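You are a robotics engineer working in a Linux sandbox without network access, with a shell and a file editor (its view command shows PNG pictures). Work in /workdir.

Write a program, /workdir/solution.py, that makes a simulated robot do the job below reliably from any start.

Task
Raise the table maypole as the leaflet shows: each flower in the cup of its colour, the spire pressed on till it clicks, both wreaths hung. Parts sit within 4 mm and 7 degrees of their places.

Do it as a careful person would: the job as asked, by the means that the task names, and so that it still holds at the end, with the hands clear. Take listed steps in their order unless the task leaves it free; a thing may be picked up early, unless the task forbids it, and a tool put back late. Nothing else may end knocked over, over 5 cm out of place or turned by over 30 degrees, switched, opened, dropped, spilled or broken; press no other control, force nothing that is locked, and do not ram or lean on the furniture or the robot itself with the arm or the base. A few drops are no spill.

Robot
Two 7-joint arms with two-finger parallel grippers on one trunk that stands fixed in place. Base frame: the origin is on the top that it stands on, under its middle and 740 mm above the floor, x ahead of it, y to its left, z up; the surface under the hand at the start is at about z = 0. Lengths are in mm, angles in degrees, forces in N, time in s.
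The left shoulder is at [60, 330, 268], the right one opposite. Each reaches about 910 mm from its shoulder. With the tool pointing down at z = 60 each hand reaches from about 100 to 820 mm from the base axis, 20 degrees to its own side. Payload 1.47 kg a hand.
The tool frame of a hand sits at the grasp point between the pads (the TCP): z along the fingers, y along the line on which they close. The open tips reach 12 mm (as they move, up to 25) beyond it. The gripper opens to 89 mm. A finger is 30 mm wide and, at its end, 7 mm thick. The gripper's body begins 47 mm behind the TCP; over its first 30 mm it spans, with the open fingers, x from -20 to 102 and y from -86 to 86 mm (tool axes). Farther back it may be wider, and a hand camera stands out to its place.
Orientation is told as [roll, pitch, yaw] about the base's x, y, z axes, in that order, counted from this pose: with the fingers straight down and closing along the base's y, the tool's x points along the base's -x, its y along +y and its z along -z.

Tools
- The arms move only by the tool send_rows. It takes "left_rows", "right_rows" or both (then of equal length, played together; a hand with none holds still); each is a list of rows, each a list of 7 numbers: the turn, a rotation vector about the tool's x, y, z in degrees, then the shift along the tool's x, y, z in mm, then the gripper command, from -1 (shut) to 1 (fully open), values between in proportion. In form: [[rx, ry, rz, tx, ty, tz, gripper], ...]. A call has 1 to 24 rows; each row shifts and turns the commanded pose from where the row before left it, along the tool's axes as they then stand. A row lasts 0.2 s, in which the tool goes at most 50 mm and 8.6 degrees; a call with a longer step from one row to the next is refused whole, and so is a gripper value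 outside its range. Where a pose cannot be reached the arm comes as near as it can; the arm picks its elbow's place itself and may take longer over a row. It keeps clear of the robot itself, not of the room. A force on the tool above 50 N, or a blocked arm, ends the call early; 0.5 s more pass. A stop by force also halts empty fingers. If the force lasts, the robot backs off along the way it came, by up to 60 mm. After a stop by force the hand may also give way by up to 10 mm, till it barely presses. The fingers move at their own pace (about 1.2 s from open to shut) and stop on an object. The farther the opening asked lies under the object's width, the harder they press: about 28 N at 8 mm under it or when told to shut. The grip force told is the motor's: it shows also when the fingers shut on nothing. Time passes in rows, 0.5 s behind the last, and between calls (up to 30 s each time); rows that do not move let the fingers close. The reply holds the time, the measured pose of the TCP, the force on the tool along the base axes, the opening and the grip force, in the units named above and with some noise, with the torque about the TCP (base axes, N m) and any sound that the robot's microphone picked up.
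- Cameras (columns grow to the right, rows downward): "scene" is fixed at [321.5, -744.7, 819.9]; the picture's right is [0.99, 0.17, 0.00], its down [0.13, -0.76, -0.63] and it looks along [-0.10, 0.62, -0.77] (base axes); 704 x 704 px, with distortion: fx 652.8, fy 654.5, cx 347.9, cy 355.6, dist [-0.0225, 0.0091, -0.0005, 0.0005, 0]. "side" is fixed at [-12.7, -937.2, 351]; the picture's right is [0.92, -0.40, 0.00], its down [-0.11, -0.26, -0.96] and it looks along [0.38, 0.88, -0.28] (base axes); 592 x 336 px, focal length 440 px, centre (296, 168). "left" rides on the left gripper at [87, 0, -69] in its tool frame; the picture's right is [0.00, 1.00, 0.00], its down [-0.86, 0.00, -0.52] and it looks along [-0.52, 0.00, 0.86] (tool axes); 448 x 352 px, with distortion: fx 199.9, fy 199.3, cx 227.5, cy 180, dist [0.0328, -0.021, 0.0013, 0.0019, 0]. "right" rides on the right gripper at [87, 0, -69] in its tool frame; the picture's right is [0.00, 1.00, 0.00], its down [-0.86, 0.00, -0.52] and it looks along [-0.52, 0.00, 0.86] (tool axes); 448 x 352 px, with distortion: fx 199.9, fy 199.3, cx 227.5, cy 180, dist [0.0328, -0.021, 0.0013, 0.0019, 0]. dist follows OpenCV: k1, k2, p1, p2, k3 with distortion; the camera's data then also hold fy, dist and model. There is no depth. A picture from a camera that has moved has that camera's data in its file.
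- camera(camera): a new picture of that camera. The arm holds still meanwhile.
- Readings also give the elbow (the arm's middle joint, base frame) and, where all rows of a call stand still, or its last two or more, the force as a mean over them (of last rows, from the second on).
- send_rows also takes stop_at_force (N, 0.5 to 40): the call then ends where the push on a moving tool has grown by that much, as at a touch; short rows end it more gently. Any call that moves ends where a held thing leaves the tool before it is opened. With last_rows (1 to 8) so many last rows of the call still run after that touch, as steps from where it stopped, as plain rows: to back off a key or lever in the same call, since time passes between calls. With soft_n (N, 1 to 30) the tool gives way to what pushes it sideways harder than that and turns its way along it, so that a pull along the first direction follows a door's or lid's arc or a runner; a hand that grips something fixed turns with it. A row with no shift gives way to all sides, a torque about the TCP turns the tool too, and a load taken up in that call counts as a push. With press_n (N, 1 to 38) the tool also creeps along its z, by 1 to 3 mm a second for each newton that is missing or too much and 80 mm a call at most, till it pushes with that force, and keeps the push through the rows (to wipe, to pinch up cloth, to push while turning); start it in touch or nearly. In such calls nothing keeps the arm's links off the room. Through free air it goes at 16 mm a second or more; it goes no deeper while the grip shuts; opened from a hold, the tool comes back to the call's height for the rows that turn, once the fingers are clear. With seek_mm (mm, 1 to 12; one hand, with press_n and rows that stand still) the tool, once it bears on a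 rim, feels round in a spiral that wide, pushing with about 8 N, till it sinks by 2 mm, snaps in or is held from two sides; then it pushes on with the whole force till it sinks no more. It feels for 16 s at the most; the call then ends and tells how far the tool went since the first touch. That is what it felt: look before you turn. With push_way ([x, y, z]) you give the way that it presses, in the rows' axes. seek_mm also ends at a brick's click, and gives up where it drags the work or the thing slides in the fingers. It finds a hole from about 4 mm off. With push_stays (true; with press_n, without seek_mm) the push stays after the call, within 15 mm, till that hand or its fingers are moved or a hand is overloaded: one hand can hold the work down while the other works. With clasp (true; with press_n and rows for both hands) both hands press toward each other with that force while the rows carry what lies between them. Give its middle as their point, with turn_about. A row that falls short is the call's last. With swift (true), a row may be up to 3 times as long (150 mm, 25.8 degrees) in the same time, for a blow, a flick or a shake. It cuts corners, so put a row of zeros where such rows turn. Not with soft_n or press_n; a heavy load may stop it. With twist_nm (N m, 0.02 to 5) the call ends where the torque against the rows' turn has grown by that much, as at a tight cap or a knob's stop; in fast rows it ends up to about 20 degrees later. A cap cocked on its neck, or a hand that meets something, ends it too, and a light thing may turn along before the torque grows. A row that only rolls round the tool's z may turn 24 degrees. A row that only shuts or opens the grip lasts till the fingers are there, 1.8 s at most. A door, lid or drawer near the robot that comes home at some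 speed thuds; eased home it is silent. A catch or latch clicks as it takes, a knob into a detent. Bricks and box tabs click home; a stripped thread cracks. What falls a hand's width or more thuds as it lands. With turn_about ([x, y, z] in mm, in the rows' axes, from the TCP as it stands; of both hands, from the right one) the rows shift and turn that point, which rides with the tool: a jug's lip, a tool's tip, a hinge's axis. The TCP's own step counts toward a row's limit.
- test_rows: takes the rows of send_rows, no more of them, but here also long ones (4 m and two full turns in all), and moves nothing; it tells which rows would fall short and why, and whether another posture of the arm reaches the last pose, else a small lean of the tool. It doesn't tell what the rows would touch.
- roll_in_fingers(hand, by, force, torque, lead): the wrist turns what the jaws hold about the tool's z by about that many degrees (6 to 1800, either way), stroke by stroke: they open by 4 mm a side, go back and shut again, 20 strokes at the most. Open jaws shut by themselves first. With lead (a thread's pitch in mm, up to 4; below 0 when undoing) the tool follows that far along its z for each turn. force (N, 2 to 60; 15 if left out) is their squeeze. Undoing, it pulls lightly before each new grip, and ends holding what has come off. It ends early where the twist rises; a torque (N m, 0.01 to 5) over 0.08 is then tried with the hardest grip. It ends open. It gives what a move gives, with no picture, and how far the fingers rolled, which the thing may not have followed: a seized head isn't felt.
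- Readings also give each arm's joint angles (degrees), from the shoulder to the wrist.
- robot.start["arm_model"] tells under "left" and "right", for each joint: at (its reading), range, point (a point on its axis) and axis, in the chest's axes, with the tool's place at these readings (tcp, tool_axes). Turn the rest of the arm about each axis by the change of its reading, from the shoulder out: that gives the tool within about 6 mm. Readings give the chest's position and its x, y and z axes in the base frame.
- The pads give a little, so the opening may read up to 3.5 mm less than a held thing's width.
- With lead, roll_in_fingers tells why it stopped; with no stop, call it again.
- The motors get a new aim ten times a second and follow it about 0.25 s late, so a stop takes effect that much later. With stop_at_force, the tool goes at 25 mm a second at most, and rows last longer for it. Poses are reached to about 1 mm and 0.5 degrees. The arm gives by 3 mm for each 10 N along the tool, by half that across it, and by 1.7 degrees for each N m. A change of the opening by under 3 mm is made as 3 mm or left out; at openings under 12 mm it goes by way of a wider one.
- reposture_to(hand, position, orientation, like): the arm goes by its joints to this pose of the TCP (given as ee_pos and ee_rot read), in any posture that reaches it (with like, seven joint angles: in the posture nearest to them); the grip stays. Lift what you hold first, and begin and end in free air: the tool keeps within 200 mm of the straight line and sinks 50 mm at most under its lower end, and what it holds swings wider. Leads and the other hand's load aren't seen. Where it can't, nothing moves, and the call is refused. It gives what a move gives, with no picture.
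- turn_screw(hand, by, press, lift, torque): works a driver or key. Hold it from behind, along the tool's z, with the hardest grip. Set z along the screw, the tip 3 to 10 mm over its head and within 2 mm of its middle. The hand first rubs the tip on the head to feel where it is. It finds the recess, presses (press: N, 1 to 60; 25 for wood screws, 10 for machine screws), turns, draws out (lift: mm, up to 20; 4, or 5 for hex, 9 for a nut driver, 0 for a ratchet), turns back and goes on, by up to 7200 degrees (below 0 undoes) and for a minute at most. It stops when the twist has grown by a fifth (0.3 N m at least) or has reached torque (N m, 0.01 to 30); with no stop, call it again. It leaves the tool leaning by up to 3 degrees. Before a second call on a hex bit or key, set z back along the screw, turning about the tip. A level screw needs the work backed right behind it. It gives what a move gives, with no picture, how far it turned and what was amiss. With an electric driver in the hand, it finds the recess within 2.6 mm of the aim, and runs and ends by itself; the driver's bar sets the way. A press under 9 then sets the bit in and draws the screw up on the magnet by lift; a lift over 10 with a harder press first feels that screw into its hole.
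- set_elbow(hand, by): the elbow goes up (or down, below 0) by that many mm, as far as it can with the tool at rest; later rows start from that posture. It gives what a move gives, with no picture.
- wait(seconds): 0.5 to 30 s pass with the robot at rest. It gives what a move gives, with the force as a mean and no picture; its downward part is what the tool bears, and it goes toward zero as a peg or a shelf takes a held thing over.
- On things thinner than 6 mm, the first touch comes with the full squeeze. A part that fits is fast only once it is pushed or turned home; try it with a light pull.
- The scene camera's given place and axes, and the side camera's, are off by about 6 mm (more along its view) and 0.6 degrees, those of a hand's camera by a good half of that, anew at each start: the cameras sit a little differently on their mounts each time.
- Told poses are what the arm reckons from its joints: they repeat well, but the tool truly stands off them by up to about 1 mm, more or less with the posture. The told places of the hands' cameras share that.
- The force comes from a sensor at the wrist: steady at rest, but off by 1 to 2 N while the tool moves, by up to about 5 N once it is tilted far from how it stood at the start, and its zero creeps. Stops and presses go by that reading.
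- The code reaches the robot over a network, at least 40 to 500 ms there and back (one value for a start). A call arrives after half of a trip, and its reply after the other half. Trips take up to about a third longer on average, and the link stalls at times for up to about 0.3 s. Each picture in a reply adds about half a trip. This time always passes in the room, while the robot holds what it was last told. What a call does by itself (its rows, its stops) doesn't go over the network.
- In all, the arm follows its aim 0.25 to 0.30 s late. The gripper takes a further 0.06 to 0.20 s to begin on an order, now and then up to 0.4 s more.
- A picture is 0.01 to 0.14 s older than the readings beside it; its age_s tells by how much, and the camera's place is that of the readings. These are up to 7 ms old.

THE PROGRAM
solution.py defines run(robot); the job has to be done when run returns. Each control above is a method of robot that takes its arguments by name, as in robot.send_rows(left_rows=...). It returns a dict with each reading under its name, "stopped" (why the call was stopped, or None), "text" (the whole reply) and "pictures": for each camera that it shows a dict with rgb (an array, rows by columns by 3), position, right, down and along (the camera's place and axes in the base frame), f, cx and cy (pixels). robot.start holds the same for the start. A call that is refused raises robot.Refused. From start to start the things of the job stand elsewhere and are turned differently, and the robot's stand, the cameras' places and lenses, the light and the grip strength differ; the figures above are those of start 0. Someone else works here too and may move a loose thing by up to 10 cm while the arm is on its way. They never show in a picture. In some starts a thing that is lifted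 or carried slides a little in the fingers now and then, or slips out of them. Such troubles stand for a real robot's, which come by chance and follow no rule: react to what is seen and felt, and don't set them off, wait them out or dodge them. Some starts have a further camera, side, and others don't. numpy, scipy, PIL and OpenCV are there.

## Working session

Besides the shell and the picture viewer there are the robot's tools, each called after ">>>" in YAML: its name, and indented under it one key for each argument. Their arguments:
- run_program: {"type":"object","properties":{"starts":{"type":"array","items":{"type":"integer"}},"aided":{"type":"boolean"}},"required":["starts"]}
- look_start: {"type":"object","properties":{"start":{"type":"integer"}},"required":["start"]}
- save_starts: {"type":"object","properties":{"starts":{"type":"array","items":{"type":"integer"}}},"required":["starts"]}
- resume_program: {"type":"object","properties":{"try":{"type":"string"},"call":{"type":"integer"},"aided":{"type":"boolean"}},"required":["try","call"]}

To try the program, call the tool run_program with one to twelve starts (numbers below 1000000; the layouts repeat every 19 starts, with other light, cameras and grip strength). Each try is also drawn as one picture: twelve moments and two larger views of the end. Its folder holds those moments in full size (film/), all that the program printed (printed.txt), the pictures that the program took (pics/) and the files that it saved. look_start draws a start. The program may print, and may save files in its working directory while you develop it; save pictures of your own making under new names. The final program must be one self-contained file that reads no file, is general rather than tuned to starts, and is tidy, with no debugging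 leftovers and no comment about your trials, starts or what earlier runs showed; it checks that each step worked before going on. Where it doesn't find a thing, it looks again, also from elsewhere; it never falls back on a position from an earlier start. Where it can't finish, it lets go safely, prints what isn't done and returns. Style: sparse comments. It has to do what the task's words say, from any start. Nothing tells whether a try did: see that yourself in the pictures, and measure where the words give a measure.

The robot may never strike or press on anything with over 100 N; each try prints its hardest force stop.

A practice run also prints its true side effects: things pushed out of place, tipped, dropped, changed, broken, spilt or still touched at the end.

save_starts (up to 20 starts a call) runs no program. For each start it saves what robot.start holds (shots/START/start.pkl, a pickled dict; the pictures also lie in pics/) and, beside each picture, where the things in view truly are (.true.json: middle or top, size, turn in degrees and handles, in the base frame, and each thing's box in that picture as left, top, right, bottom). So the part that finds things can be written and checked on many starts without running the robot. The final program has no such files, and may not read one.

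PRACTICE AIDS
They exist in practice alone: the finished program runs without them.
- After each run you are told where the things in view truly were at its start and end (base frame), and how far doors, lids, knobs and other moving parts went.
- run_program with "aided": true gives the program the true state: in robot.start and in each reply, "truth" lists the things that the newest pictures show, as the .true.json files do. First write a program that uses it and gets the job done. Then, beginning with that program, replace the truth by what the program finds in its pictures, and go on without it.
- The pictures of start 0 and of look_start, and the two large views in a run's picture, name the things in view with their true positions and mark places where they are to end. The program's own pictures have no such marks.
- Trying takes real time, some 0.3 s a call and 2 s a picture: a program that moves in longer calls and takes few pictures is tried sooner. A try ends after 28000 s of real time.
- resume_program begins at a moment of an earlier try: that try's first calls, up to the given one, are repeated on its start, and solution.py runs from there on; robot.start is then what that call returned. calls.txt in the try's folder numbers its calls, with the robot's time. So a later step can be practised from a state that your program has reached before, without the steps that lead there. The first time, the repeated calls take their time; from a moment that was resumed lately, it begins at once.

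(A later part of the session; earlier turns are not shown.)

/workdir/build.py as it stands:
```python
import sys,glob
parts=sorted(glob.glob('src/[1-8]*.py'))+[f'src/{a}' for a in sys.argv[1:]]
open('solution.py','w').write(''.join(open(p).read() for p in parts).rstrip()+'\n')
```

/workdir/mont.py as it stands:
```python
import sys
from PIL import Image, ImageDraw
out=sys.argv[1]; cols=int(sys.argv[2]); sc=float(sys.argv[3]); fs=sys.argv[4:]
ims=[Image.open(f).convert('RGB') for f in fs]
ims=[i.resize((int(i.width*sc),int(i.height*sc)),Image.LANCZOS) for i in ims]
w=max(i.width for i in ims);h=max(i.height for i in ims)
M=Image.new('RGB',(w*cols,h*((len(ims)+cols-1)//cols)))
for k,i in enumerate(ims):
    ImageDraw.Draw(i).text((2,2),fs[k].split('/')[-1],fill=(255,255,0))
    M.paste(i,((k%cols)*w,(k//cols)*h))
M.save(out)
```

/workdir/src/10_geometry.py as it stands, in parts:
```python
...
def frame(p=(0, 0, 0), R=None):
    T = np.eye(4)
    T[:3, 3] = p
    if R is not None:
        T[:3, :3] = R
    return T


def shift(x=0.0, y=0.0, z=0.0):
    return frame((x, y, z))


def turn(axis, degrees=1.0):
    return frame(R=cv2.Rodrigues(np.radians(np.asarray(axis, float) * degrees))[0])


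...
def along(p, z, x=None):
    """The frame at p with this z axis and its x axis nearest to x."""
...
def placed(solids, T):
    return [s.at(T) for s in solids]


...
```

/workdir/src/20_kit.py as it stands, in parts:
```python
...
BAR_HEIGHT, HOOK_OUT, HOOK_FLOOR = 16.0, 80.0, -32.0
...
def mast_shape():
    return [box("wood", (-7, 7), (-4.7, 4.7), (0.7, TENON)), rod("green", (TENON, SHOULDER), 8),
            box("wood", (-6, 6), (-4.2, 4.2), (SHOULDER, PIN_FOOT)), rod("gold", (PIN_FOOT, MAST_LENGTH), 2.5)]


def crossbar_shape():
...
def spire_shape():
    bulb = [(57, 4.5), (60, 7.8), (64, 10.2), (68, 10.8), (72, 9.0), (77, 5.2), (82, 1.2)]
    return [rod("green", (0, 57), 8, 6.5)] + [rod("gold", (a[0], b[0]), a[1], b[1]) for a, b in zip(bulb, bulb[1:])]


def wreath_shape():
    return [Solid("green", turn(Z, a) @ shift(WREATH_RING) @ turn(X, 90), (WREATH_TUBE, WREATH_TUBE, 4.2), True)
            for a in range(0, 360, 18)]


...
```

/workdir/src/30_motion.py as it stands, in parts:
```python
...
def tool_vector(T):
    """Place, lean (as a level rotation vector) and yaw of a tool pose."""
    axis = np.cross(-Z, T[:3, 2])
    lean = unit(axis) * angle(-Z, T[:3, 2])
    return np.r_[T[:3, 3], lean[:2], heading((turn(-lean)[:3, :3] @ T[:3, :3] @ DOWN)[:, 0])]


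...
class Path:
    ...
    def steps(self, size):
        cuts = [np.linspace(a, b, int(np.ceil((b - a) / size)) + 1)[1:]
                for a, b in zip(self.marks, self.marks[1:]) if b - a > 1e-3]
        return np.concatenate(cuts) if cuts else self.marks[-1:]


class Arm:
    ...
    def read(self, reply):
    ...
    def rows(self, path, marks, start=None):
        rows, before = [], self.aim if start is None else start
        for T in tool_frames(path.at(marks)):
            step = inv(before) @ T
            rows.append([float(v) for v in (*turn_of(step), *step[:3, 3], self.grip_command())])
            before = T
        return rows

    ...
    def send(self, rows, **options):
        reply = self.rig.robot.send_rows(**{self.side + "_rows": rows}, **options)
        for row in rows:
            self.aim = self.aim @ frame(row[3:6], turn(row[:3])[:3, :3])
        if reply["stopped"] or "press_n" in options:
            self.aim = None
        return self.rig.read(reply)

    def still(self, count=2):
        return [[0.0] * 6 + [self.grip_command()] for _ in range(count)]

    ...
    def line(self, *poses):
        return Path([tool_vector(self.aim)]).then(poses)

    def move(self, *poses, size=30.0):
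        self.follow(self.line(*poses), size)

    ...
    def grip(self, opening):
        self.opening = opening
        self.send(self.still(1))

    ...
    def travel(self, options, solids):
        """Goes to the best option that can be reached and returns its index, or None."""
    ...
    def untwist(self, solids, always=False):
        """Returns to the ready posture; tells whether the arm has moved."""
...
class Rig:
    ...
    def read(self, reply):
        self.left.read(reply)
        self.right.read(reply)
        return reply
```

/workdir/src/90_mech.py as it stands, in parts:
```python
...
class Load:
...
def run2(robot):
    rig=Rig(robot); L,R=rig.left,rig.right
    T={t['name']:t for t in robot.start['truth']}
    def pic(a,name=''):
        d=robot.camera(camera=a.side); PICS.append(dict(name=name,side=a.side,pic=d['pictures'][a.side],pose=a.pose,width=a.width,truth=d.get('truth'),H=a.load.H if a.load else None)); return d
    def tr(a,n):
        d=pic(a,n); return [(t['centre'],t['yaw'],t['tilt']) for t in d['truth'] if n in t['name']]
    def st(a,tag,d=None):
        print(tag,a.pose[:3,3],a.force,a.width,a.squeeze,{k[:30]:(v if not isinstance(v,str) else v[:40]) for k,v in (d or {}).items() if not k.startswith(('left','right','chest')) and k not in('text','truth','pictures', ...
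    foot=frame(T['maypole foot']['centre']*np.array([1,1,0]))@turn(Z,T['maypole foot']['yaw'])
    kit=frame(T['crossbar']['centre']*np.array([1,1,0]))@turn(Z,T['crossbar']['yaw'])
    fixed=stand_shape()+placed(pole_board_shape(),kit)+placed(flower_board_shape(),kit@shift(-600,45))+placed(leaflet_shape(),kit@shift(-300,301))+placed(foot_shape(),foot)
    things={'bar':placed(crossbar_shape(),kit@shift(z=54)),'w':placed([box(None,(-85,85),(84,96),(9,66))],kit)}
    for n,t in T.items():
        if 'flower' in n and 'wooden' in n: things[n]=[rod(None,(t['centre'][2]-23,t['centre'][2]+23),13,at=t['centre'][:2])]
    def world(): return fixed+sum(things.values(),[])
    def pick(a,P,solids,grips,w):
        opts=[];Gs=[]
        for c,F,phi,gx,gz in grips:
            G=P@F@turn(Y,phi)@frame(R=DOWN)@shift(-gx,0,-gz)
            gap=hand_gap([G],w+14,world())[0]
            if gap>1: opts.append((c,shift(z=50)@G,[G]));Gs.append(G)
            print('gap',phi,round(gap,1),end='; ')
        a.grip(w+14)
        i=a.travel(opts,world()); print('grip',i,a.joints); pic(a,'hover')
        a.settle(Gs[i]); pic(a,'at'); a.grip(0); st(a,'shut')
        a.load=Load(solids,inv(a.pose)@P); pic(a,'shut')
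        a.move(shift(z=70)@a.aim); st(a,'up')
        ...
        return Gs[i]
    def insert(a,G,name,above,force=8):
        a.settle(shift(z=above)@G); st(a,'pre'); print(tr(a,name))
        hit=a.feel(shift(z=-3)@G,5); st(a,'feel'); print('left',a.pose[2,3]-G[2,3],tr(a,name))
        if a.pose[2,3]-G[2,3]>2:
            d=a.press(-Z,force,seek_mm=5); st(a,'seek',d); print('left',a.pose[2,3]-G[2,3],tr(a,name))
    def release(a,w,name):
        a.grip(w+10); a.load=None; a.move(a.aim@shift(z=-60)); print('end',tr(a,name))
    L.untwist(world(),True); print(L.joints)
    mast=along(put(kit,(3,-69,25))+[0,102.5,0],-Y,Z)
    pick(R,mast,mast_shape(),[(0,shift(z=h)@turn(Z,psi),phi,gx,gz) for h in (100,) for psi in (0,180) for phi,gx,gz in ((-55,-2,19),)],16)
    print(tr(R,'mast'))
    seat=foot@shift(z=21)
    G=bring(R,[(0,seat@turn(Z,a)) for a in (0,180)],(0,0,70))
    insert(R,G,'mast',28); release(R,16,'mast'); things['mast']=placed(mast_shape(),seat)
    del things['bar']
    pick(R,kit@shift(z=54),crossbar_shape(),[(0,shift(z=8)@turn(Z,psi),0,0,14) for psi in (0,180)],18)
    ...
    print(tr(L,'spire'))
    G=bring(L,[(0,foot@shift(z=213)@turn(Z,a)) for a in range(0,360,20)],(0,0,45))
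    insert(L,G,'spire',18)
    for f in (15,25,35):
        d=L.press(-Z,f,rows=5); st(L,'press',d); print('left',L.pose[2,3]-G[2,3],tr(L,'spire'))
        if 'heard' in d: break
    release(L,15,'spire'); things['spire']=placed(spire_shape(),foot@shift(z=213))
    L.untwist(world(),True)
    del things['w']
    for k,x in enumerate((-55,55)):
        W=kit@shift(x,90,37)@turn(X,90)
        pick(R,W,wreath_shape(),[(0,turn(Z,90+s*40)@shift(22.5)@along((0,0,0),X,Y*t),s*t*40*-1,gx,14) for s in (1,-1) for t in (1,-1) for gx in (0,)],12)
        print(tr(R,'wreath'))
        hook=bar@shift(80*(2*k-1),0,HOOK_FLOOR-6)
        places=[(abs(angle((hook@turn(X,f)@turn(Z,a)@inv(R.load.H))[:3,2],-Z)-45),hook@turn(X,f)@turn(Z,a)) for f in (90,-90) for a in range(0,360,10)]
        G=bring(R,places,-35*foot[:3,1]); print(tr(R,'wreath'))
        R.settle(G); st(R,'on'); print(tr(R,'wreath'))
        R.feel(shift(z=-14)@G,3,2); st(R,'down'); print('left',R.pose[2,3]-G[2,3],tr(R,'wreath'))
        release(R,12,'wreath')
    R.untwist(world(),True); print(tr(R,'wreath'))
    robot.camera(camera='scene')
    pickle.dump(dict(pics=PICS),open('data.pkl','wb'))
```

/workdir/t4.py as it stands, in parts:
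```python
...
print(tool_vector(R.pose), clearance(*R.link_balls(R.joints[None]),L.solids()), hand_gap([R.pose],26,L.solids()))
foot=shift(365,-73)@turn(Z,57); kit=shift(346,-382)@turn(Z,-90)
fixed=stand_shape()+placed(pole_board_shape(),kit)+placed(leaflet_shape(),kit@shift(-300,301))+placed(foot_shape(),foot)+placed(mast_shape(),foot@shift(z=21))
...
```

View /workdir/runs/010_start7/film.png

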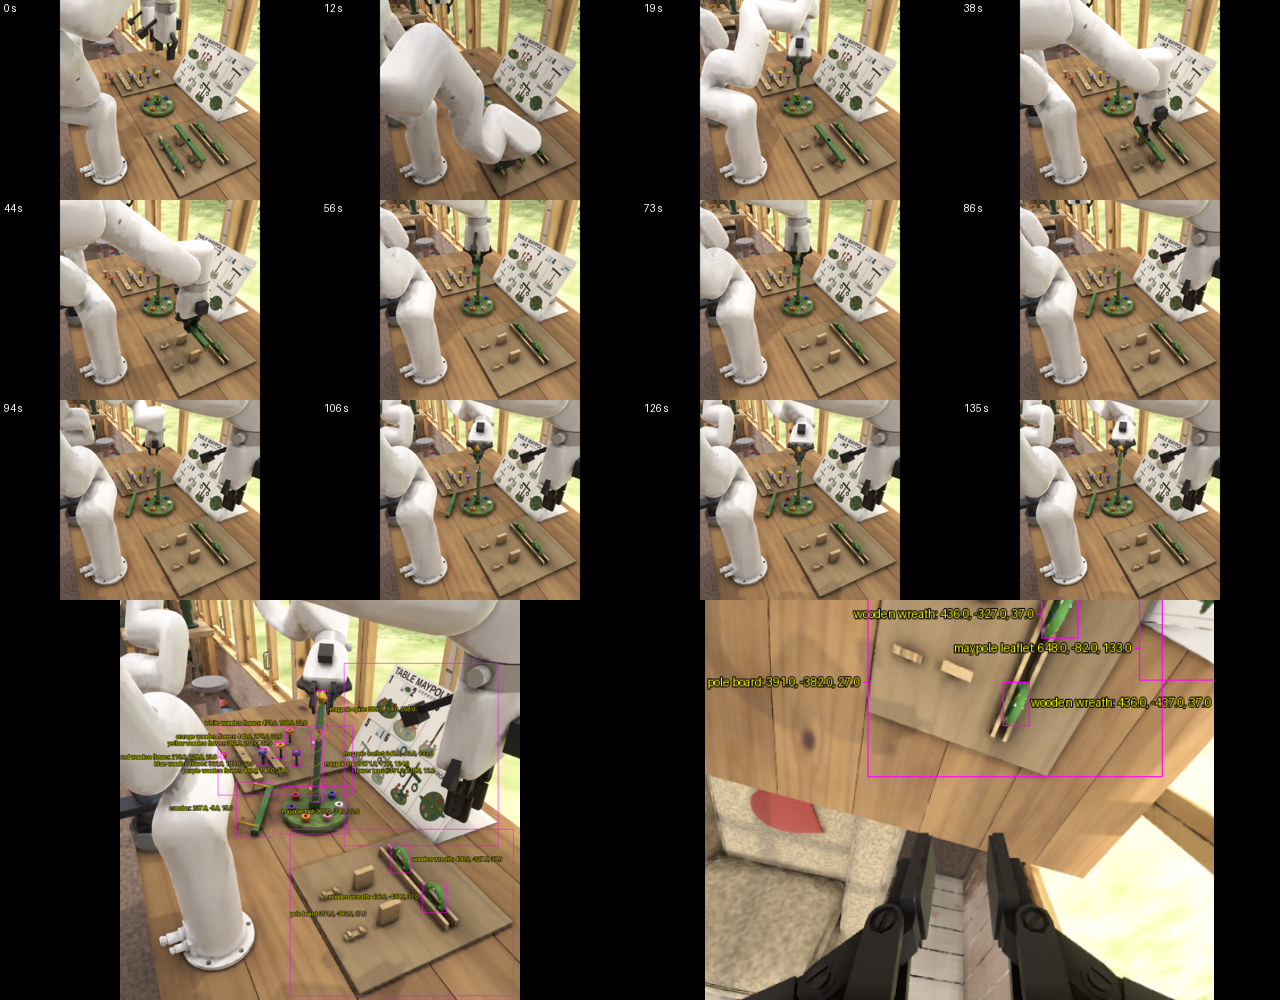

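```bash
cd /workdir
python3 - <<'E'
s=open('src/90_mech.py').read()
a=s.index("    L.untwist(world(),True); print(L.joints)"); b=s.index("    del things['w']")
s=s[:a]+"""    bar=foot@shift(z=197); things['bar']=placed(crossbar_shape(),bar); things['mast']=placed(mast_shape(),foot@shift(z=21))
    L.opening=0; L.move(shift(-2,1,2)@L.aim)
    L.grip(26); L.move(shift(z=60)@L.aim@shift(z=-30)); things['spire']=placed(spire_shape(),foot@shift(z=213))
    L.untwist(world(),True)
"""+s[b:]
s=s.replace("T={t['name']:t for t in robot.start['truth']}","T={}")
s=s.replace("foot=frame(T['maypole foot']['centre']*np.array([1,1,0]))@turn(Z,T['maypole foot']['yaw'])","foot=shift(365,-73)@turn(Z,57)")
s=s.replace("kit=frame(T['crossbar']['centre']*np.array([1,1,0]))@turn(Z,T['crossbar']['yaw'])","kit=shift(346,-382)@turn(Z,-90)")
s=s.replace("if n in t['name']]","if n in t['name'] or 'mast' in t['name']]")
s=s.replace("print('gap',phi,round(gap,1),end='; ')","print('gap',phi,round(gap,1),end='; ')")
open('src/91_wreath.py','w').write(s)
E
python3 - <<'E'
import pickle
d=pickle.load(open('/workdir/shots/7/start.pkl','rb')); print(d.keys())
E
python3 build.py 91_wreath.py && python3 -c "import solution"
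```

```text
dict_keys(['stopped', 'text', 'time', 'left_ee_pos', 'left_ee_rot', 'left_wrist_force', 'left_moment', 'left_gripper_width', 'left_grasp_force', 'left_joint angles', 'left_elbow', 'right_ee_pos', 'right_ee_rot', 'right_wrist_force', 'right_moment', 'right_gripper_width', 'right_grasp_force', 'right_joint angles', 'right_elbow', 'chest position', 'chest axes', 'pictures', 'arm_model'])
```

>>> resume_program:
  try: "009_start7"
  call: 72
  aided: true

```text
start 7: the program crashed; ended at 101 s after 3 calls; force stops 0; side effects: none; picture: runs/011_start7/film.png
truly, at the start (base frame, mm): maypole foot middle [365.0, -73.0, 22.0], turned 57.0 degrees; white wooden flower middle [479.0, 168.0, 32.0], turned -128.0 degrees; blue wooden flower middle [322.0, 187.0, 32.0], turned 116.0 degrees; yellow wooden flower middle [382.0, 201.0, 32.0], turned -133.0 degrees; red wooden flower middle [216.0, 228.0, 23.0], turned -143.0 degrees; purple wooden flower middle [406.0, 140.0, 32.0], turned 165.0 degrees; orange wooden flower middle [440.0, 275.0, 32.0], turned 95.0 degrees; pink wooden flower middle [203.0, 317.0, 23.0], turned -98.0 degrees; maypole mast middle [277.0, -385.0, 25.0], turned 180.0 degrees; crossbar middle [346.0, -382.0, 45.0], turned -90.0 degrees; wooden wreath middle [436.0, -327.0, 37.0], turned -90.0 degrees; wooden wreath middle [436.0, -437.0, 37.0], turned -90.0 degrees; maypole spire middle [488.0, 233.0, 19.0], turned 74.0 degrees; flower board middle [391.0, 218.0, 12.0], turned -90.0 degrees; maypole leaflet middle [648.0, -82.0, 133.0], turned -90.0 degrees; pole board middle [391.0, -382.0, 27.0], turned -90.0 degrees
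truly, at the end (base frame, mm): maypole foot middle [365.0, -73.0, 22.0], turned 57.0 degrees; white wooden flower middle [479.0, 168.0, 32.0], turned -128.0 degrees; blue wooden flower middle [322.0, 187.0, 32.0], turned 116.0 degrees; yellow wooden flower middle [382.0, 201.0, 32.0], turned -133.0 degrees; red wooden flower middle [216.0, 228.0, 23.0], turned -143.0 degrees; purple wooden flower middle [406.0, 140.0, 32.0], turned 165.0 degrees; orange wooden flower middle [440.0, 275.0, 32.0], turned 95.0 degrees; pink wooden flower middle [203.0, 317.0, 23.0], turned -98.0 degrees; maypole mast middle [364.0, -73.0, 124.0], turned -125.0 degrees; crossbar middle [364.0, -73.0, 187.0], turned 57.0 degrees; wooden wreath middle [437.0, -327.0, 38.0], turned -90.0 degrees; wooden wreath middle [436.0, -437.0, 37.0], turned -90.0 degrees; maypole spire middle [364.0, -73.0, 253.0], turned 55.0 degrees; pole board middle [391.0, -382.0, 27.0], turned -90.0 degrees; maypole leaflet middle [648.0, -82.0, 133.0], turned -90.0 degrees; flower board middle [391.0, 218.0, 12.0], turned -90.0 degrees
Traceback (most recent call last):
  File "solution.py", line 579, in run
    try: run2(robot)
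         ~~~~^^^^^^^
  File "solution.py", line 626, in run2
    L.grip(26); L.move(shift(z=60)@L.aim@shift(z=-30)); things['spire']=placed(spire_shape(),foot@shift(z=213))
                ~~~~~~^^^^^^^^^^^^^^^^^^^^^^^^^^^^^^^^
  File "solution.py", line 444, in move
    self.follow(self.line(*poses), size)
    ~~~~~~~~~~~^^^^^^^^^^^^^^^^^^^^^^^^^
  File "solution.py", line 438, in follow
    raise Trouble(f"the {self.side} arm fell short")
<run_path>.Trouble: the left arm fell short
```

```bash
cd /workdir && python3 - <<'E'
s=open('src/91_wreath.py').read()
s=s.replace("    L.grip(26); L.move(shift(z=60)@L.aim@shift(z=-30));","""    L.grip(26); G=shift(z=60)@L.aim@shift(z=-30); p=L.line(G); print(tool_vector(G)); print(robot.test_rows(left_rows=L.rows(p,p.steps(30)))['text']); print(L.send(L.rows(p,p.steps(30))+L.still(1))['text'][:900]); print(L.send(L.still(2))['text'][:300]); print(L.limits);""")
open('src/91_wreath.py','w').write(s)
E
python3 build.py 91_wreath.py && python3 -c "import solution"
```

```text
(no output)
```

>>> resume_program:
  try: "009_start7"
  call: 72
  aided: true

```text
start 7: the program crashed; ended at 122 s after 23 calls; force stops 0; side effects: mp wreath0 is still touched; picture: runs/012_start7/film.png
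truly, at the start (base frame, mm): maypole foot middle [365.0, -73.0, 22.0], turned 57.0 degrees; white wooden flower middle [479.0, 168.0, 32.0], turned -128.0 degrees; blue wooden flower middle [322.0, 187.0, 32.0], turned 116.0 degrees; yellow wooden flower middle [382.0, 201.0, 32.0], turned -133.0 degrees; red wooden flower middle [216.0, 228.0, 23.0], turned -143.0 degrees; purple wooden flower middle [406.0, 140.0, 32.0], turned 165.0 degrees; orange wooden flower middle [440.0, 275.0, 32.0], turned 95.0 degrees; pink wooden flower middle [203.0, 317.0, 23.0], turned -98.0 degrees; maypole mast middle [277.0, -385.0, 25.0], turned 180.0 degrees; crossbar middle [346.0, -382.0, 45.0], turned -90.0 degrees; wooden wreath middle [436.0, -327.0, 37.0], turned -90.0 degrees; wooden wreath middle [436.0, -437.0, 37.0], turned -90.0 degrees; maypole spire middle [488.0, 233.0, 19.0], turned 74.0 degrees; flower board middle [391.0, 218.0, 12.0], turned -90.0 degrees; maypole leaflet middle [648.0, -82.0, 133.0], turned -90.0 degrees; pole board middle [391.0, -382.0, 27.0], turned -90.0 degrees
truly, at the end (base frame, mm): maypole foot middle [365.0, -73.0, 22.0], turned 57.0 degrees; white wooden flower middle [479.0, 168.0, 32.0], turned -128.0 degrees; blue wooden flower middle [322.0, 187.0, 32.0], turned 116.0 degrees; yellow wooden flower middle [382.0, 201.0, 32.0], turned -133.0 degrees; red wooden flower middle [216.0, 228.0, 23.0], turned -143.0 degrees; purple wooden flower middle [406.0, 140.0, 32.0], turned 165.0 degrees; orange wooden flower middle [440.0, 275.0, 32.0], turned 95.0 degrees; pink wooden flower middle [203.0, 317.0, 23.0], turned -98.0 degrees; maypole mast middle [364.0, -73.0, 124.0], turned -125.0 degrees; crossbar middle [364.0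, -73.0, 187.0], turned 57.0 degrees; wooden wreath middle [375.0, -487.0, 289.0], turned -70.0 degrees; wooden wreath middle [436.0, -437.0, 38.0], turned -90.0 degrees; maypole spire middle [364.0, -73.0, 253.0], turned 55.0 degrees; pole board middle [391.0, -382.0, 27.0], turned -90.0 degrees; flower board middle [391.0, 218.0, 12.0], turned -90.0 degrees
[ 392.1  -32.8  326.3  -51.1   32.7 -122.9]
every row is in reach
time: 100.8
left_ee_pos: [390.7, -32.8, 320.2]
left_ee_rot: [-0.2, -59.7, -122.7]
left_wrist_force: [0.5, 0.2, -0.1]
left_moment: [-0.03, 0.03, -0.05]
left_gripper_width: 26.4
left_grasp_force: 0.1
left_joint angles: [-51.3, 17.3, 82.5, 114.1, 45.2, 72.6, 70.7]
left_elbow: [159.1, 369.9, 545.9]
right_ee_pos: [379.6, -499.9, 320.3]
right_ee_rot: [0.2, 0.1, -70.3]
right_wrist_force: [0.1, 0.0, 0.0]
right_moment: [0.0, 0.01, 0.0]
right_gripper_width: 27.9
right_grasp_force: 0.1
right_joint angles: [-24.1, -22.9, -3.3, 124.2, -1.1, 78.6, -136.6]
right_elbow: [-1.0, -305.9, 557.9]
left joints allow a turn about the tool's z of: [320.0, -110.0]
chest position: [-0.2, -0.1, 268.0]
chest axes: [[1.0, 0.0, 0.0], [0.0, 1.0, 0.0], [0.0, 0.0, 1.0]]
time: 101.7
left_ee_pos: [390.5, -32.8, 319.8]
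left_ee_rot: [-0.2, -59.8, -122.7]
left_wrist_force: [0.6, 0.1, -0.1]
left_mean force: [0.66, -0.07, -0.06]
left_moment: [-0.02, 0.03, -0.06]
left_gripper_width: 26.4
left_grasp_force: 0.1
left_joint angles: [-51.3, 17.3, 82.6, 114.2, 45.2, 72.5, 70.6]

[[-175.  175.]
 [-116.  118.]
 [-175.  175.]
 [  -3.  181.]
 [-175.  175.]
 [ -95.  178.]
 [-175.  175.]]
gap -40 17.4; gap 40 17.4; gap 40 17.4; gap -40 17.4; grip 3 [-16.4  -7.9  15.  145.3   2.7  42.6 -93.7]
shut [ 435.9 -341.3   67.9] [ 0.1 -0.2 -0.1] 12.0 28.1 {}
up [ 436.  -340.7  138.2] [ 0.2 -0.2 -0.3] 12.0 27.9 {}
[([364.0, -73.0, 124.0], -125.0, 0), ([437.0, -327.0, 107.0], -90.0, 90), ([436.0, -437.0, 38.0], -90.0, 90)]
Traceback (most recent call last):
  File "solution.py", line 579, in run
    try: run2(robot)
         ~~~~^^^^^^^
  File "solution.py", line 635, in run2
    G=bring(R,places,-35*foot[:3,1]); print(tr(R,'wreath'))
  File "solution.py", line 615, in bring
    i=a.travel(opts,world()); print('place',i,len(opts),a.joints,tool_vector(Gs[i]))
                                                                             ~~^^^
TypeError: list indices must be integers or slices, not NoneType
```

```bash
cd /workdir && python3 - <<'E'
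s=open('src/91_wreath.py').read()
a=s.index("    L.opening=0; L.move"); b=s.index(" things['spire']=placed")
s=s[:a]+"""    L.opening=0; st(L,'0'); L.send(L.still(3)); st(L,'still'); L.move(shift(-2,1,2)@L.aim); st(L,'moved'); L.grip(26); st(L,'open'); L.send(L.still(3)); st(L,'still')
    G=shift(z=60)@L.aim@shift(z=-30); p=L.line(G); print(tool_vector(G)); L.send(L.rows(p,p.steps(30))+L.still(1)); st(L,'back');"""+s[b:]
a=s.index("        pick(R,W"); b=s.index("        print(tr(R,'wreath'))")
s=s[:a]+"        pick(R,W,wreath_shape(),[(0,along((0,0,0),Y,X*t),0,-26,27) for t in (1,-1)],12)\n"+s[b:]
s=s.replace("-Z)-45)","-Z)-25)").replace("range(0,360,10)]","range(0,360,6)]")
s=s.replace("        i=a.travel(opts,world()); print('place'","        print(len(opts),[round(o[0]) for o in opts]); i=a.travel(opts,world()); print('place'")
open('src/91_wreath.py','w').write(s)
E
python3 build.py 91_wreath.py && python3 -c "import solution"
```

```text
(no output)
```

>>> resume_program:
  try: "009_start7"
  call: 72
  aided: true

```text
start 7: the program ran to its end; ended at 170 s after 62 calls; force stops 0; side effects: none; picture: runs/013_start7/film.png
truly, at the start (base frame, mm): maypole foot middle [365.0, -73.0, 22.0], turned 57.0 degrees; white wooden flower middle [479.0, 168.0, 32.0], turned -128.0 degrees; blue wooden flower middle [322.0, 187.0, 32.0], turned 116.0 degrees; yellow wooden flower middle [382.0, 201.0, 32.0], turned -133.0 degrees; red wooden flower middle [216.0, 228.0, 23.0], turned -143.0 degrees; purple wooden flower middle [406.0, 140.0, 32.0], turned 165.0 degrees; orange wooden flower middle [440.0, 275.0, 32.0], turned 95.0 degrees; pink wooden flower middle [203.0, 317.0, 23.0], turned -98.0 degrees; maypole mast middle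 [277.0, -385.0, 25.0], turned 180.0 degrees; crossbar middle [346.0, -382.0, 45.0], turned -90.0 degrees; wooden wreath middle [436.0, -327.0, 37.0], turned -90.0 degrees; wooden wreath middle [436.0, -437.0, 37.0], turned -90.0 degrees; maypole spire middle [488.0, 233.0, 19.0], turned 74.0 degrees; flower board middle [391.0, 218.0, 12.0], turned -90.0 degrees; maypole leaflet middle [648.0, -82.0, 133.0], turned -90.0 degrees; pole board middle [391.0, -382.0, 27.0], turned -90.0 degrees
truly, at the end (base frame, mm): maypole foot middle [365.0, -73.0, 22.0], turned 57.0 degrees; white wooden flower middle [479.0, 168.0, 32.0], turned -128.0 degrees; blue wooden flower middle [322.0, 187.0, 32.0], turned 116.0 degrees; yellow wooden flower middle [382.0, 201.0, 32.0], turned -133.0 degrees; red wooden flower middle [216.0, 228.0, 23.0], turned -143.0 degrees; purple wooden flower middle [406.0, 140.0, 32.0], turned 165.0 degrees; orange wooden flower middle [440.0, 275.0, 32.0], turned 95.0 degrees; pink wooden flower middle [203.0, 317.0, 23.0], turned -98.0 degrees; maypole mast middle [364.0, -74.0, 124.0], turned -125.0 degrees; crossbar middle [364.0, -74.0, 187.0], turned 58.0 degrees; wooden wreath middle [323.0, -140.0, 147.0], turned 58.0 degrees; wooden wreath middle [409.0, -6.0, 147.0], turned 59.0 degrees; maypole spire middle [364.0, -74.0, 253.0], turned 55.0 degrees; pole board middle [391.0, -382.0, 27.0], turned -90.0 degrees; flower board middle [391.0, 218.0, 12.0], turned -90.0 degrees
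.6 {}
moved [378.  -54.9 249.5] [ 0.8 -0.3 11.3] 14.7 27.4 {}
open [378.  -54.9 249.5] [ 0.6 -0.1  0.1] 26.4 0.2 {}
still [378.  -54.9 249.6] [ 0.6 -0.1 -0.1] 26.4 0.0 {}
[ 392.1  -32.8  326.3  -51.1   32.7 -122.9]
back [389.9 -33.  319.9] [ 0.6 -0.1 -0.2] 26.4 0.1 {}
gap 0 13.2; gap 0 13.2; grip 0 [-14.5  -7.4  19.1 145.5   3.5  41.6 -88.1]
shut [ 436.2 -300.8   63.9] [ 0.3 -0.   0.1] 12.0 27.9 {}
up [ 436.1 -300.7  133.7] [ 0.  -0.3 -0.3] 12.0 28.3 {}
[([364.0, -73.0, 124.0], -125.0, 0), ([437.0, -327.0, 107.0], -90.0, 90), ([436.0, -437.0, 37.0], -90.0, 90)]
18 [184, 142, 112, 102, 102, 104, 106, 108, 109, 111, 114, 116, 118, 226, 265, 245, 248, 252]
place 3 18 [-23.2 -57.7  41.1 165.6  62.1  63.1  98.9] [ 302.3 -169.2  172.9   20.3  -13.2   57.1]
[([364.0, -73.0, 124.0], -125.0, 0), ([350.0, -160.0, 158.0], 57.0, 90), ([436.0, -437.0, 37.0], -90.0, 90)]
on [ 302.5 -170.   172.8] [-0.4 -0.9  0.7] 12.0 27.8 {}
[([364.0, -73.0, 124.0], -125.0, 0), ([322.0, -141.0, 159.0], 57.0, 90), ([436.0, -437.0, 37.0], -90.0, 90)]
down [ 302.4 -168.8  158.3] [-0.4 -1.2  0.7] 12.0 28.4 {}
left -14.61787276199999 [([363.0, -74.0, 123.0], -125.0, 1), ([321.0, -140.0, 144.0], 57.0, 90), ([436.0, -437.0, 37.0], -90.0, 90)]
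end [([363.0, -75.0, 124.0], -125.0, 1), ([322.0, -141.0, 143.0], 58.0, 90), ([436.0, -437.0, 37.0], -90.0, 90)]
gap 0 13.2; gap 0 13.2; grip 1 [-49.1  -3.6  29.8 141.2   2.6  41.9  68.7]
shut [ 435.4 -463.4   63.6] [-0.  -0.1 -0.2] 12.0 28.1 {}
up [ 435.8 -463.2  134.4] [ 0.  -0.1 -0.4] 12.0 27.9 {}
[([363.0, -75.0, 124.0], -125.0, 1), ([322.0, -141.0, 143.0], 58.0, 90), ([436.0, -437.0, 108.0], -90.0, 90)]
18 [223, 114, 112, 109, 107, 105, 103, 101, 100, 98, 98, 109, 146, 182, 254, 250, 247, 268]
place 13 18 [ -6.8  24.2  54.9 103.6 -22.   69.7  -1. ] [ 424.9   18.1  182.7   -4.9    3.3 -123.1]
[([363.0, -75.0, 124.0], -125.0, 1), ([322.0, -141.0, 143.0], 58.0, 90), ([440.0, -26.0, 159.0], 56.0, 90)]
on [424.8  18.  182.7] [ 0.1  0.2 -0.2] 12.0 27.9 {}
[([363.0, -75.0, 124.0], -125.0, 1), ([322.0, -141.0, 143.0], 58.0, 90), ([410.0, -7.0, 159.0], 56.0, 90)]
down [425.8  19.4 168.9] [0.6 1.1 1.7] 12.0 28.4 {}
left -13.794730986530027 [([366.0, -72.0, 124.0], -125.0, 1), ([323.0, -139.0, 152.0], 57.0, 91), ([411.0, -6.0, 145.0], 57.0, 90)]
end [([364.0, -74.0, 124.0], -125.0, 0), ([323.0, -140.0, 147.0], 58.0, 90), ([409.0, -6.0, 147.0], 59.0, 90)]
[([364.0, -74.0, 124.0], -125.0, 0), ([323.0, -140.0, 147.0], 58.0, 90), ([409.0, -6.0, 147.0], 59.0, 90)]
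```

```bash
cd /workdir && head -8 runs/013_start7/printed.txt | cut -c1-200; P=runs/013_start7/pics; python3 mont.py v/a.png 4 1 $(ls $P/*right.png | tail -16 | head -8) $(ls $P/*right.png | tail -4)
```

```text
0 [380.  -55.8 249.6] [ 0.4  0.1 11.7] 14.7 27.9 {}
still [380.  -55.8 249.6] [ 0.4  0.2 15.3] 14.7 27.6 {}
moved [378.  -54.9 249.5] [ 0.8 -0.3 11.3] 14.7 27.4 {}
open [378.  -54.9 249.5] [ 0.6 -0.1  0.1] 26.4 0.2 {}
still [378.  -54.9 249.6] [ 0.6 -0.1 -0.1] 26.4 0.0 {}
[ 392.1  -32.8  326.3  -51.1   32.7 -122.9]
back [389.9 -33.  319.9] [ 0.6 -0.1 -0.2] 26.4 0.1 {}
gap 0 13.2; gap 0 13.2; grip 0 [-14.5  -7.4  19.1 145.5   3.5  41.6 -88.1]
```

View /workdir/v/a.png

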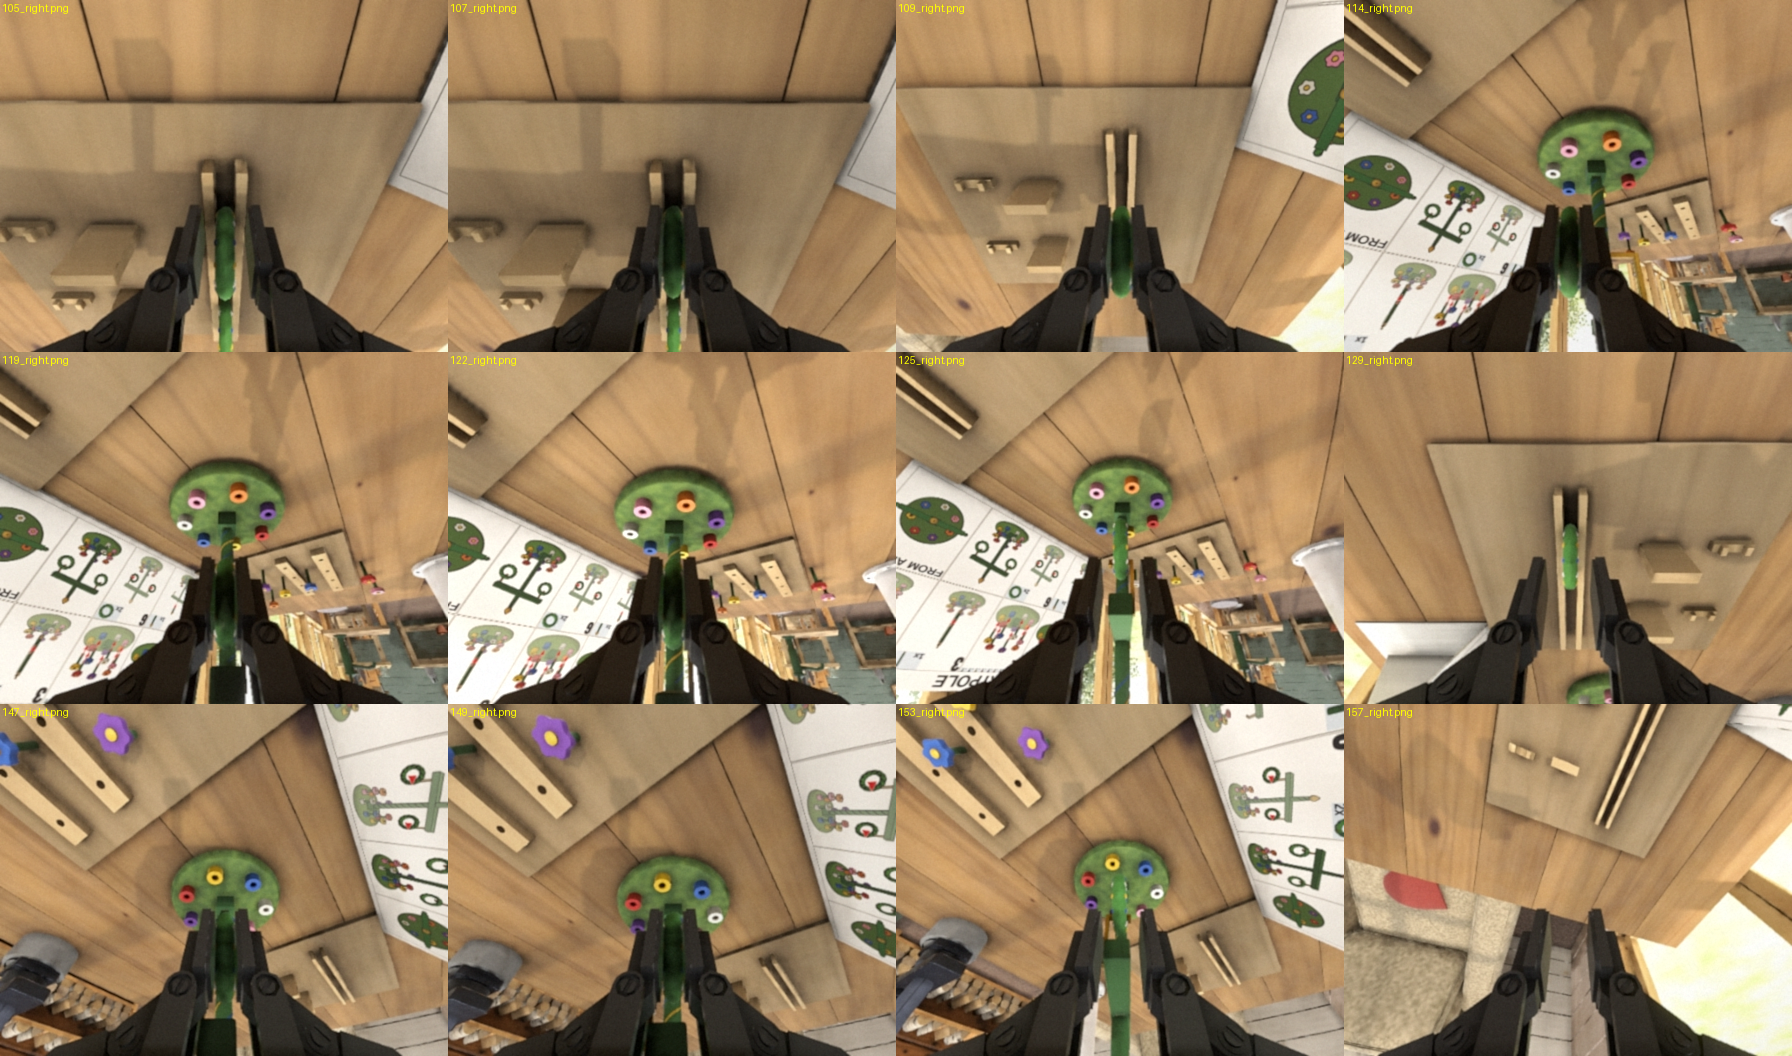

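```bash
cd /workdir
ls shots/3 shots/3/pics; python3 mont.py v/a.png 5 0.85 $(for s in $(seq 0 18); do ls shots/$s/pics/*left.png; done)
```

```text
shots/3:
pics
start.pkl

shots/3/pics:
000_left.json
000_left.png
000_left.true.json
000_right.json
000_right.png
000_right.true.json
000_scene.json
000_scene.png
000_scene.true.json
000_side.json
000_side.png
000_side.true.json
```

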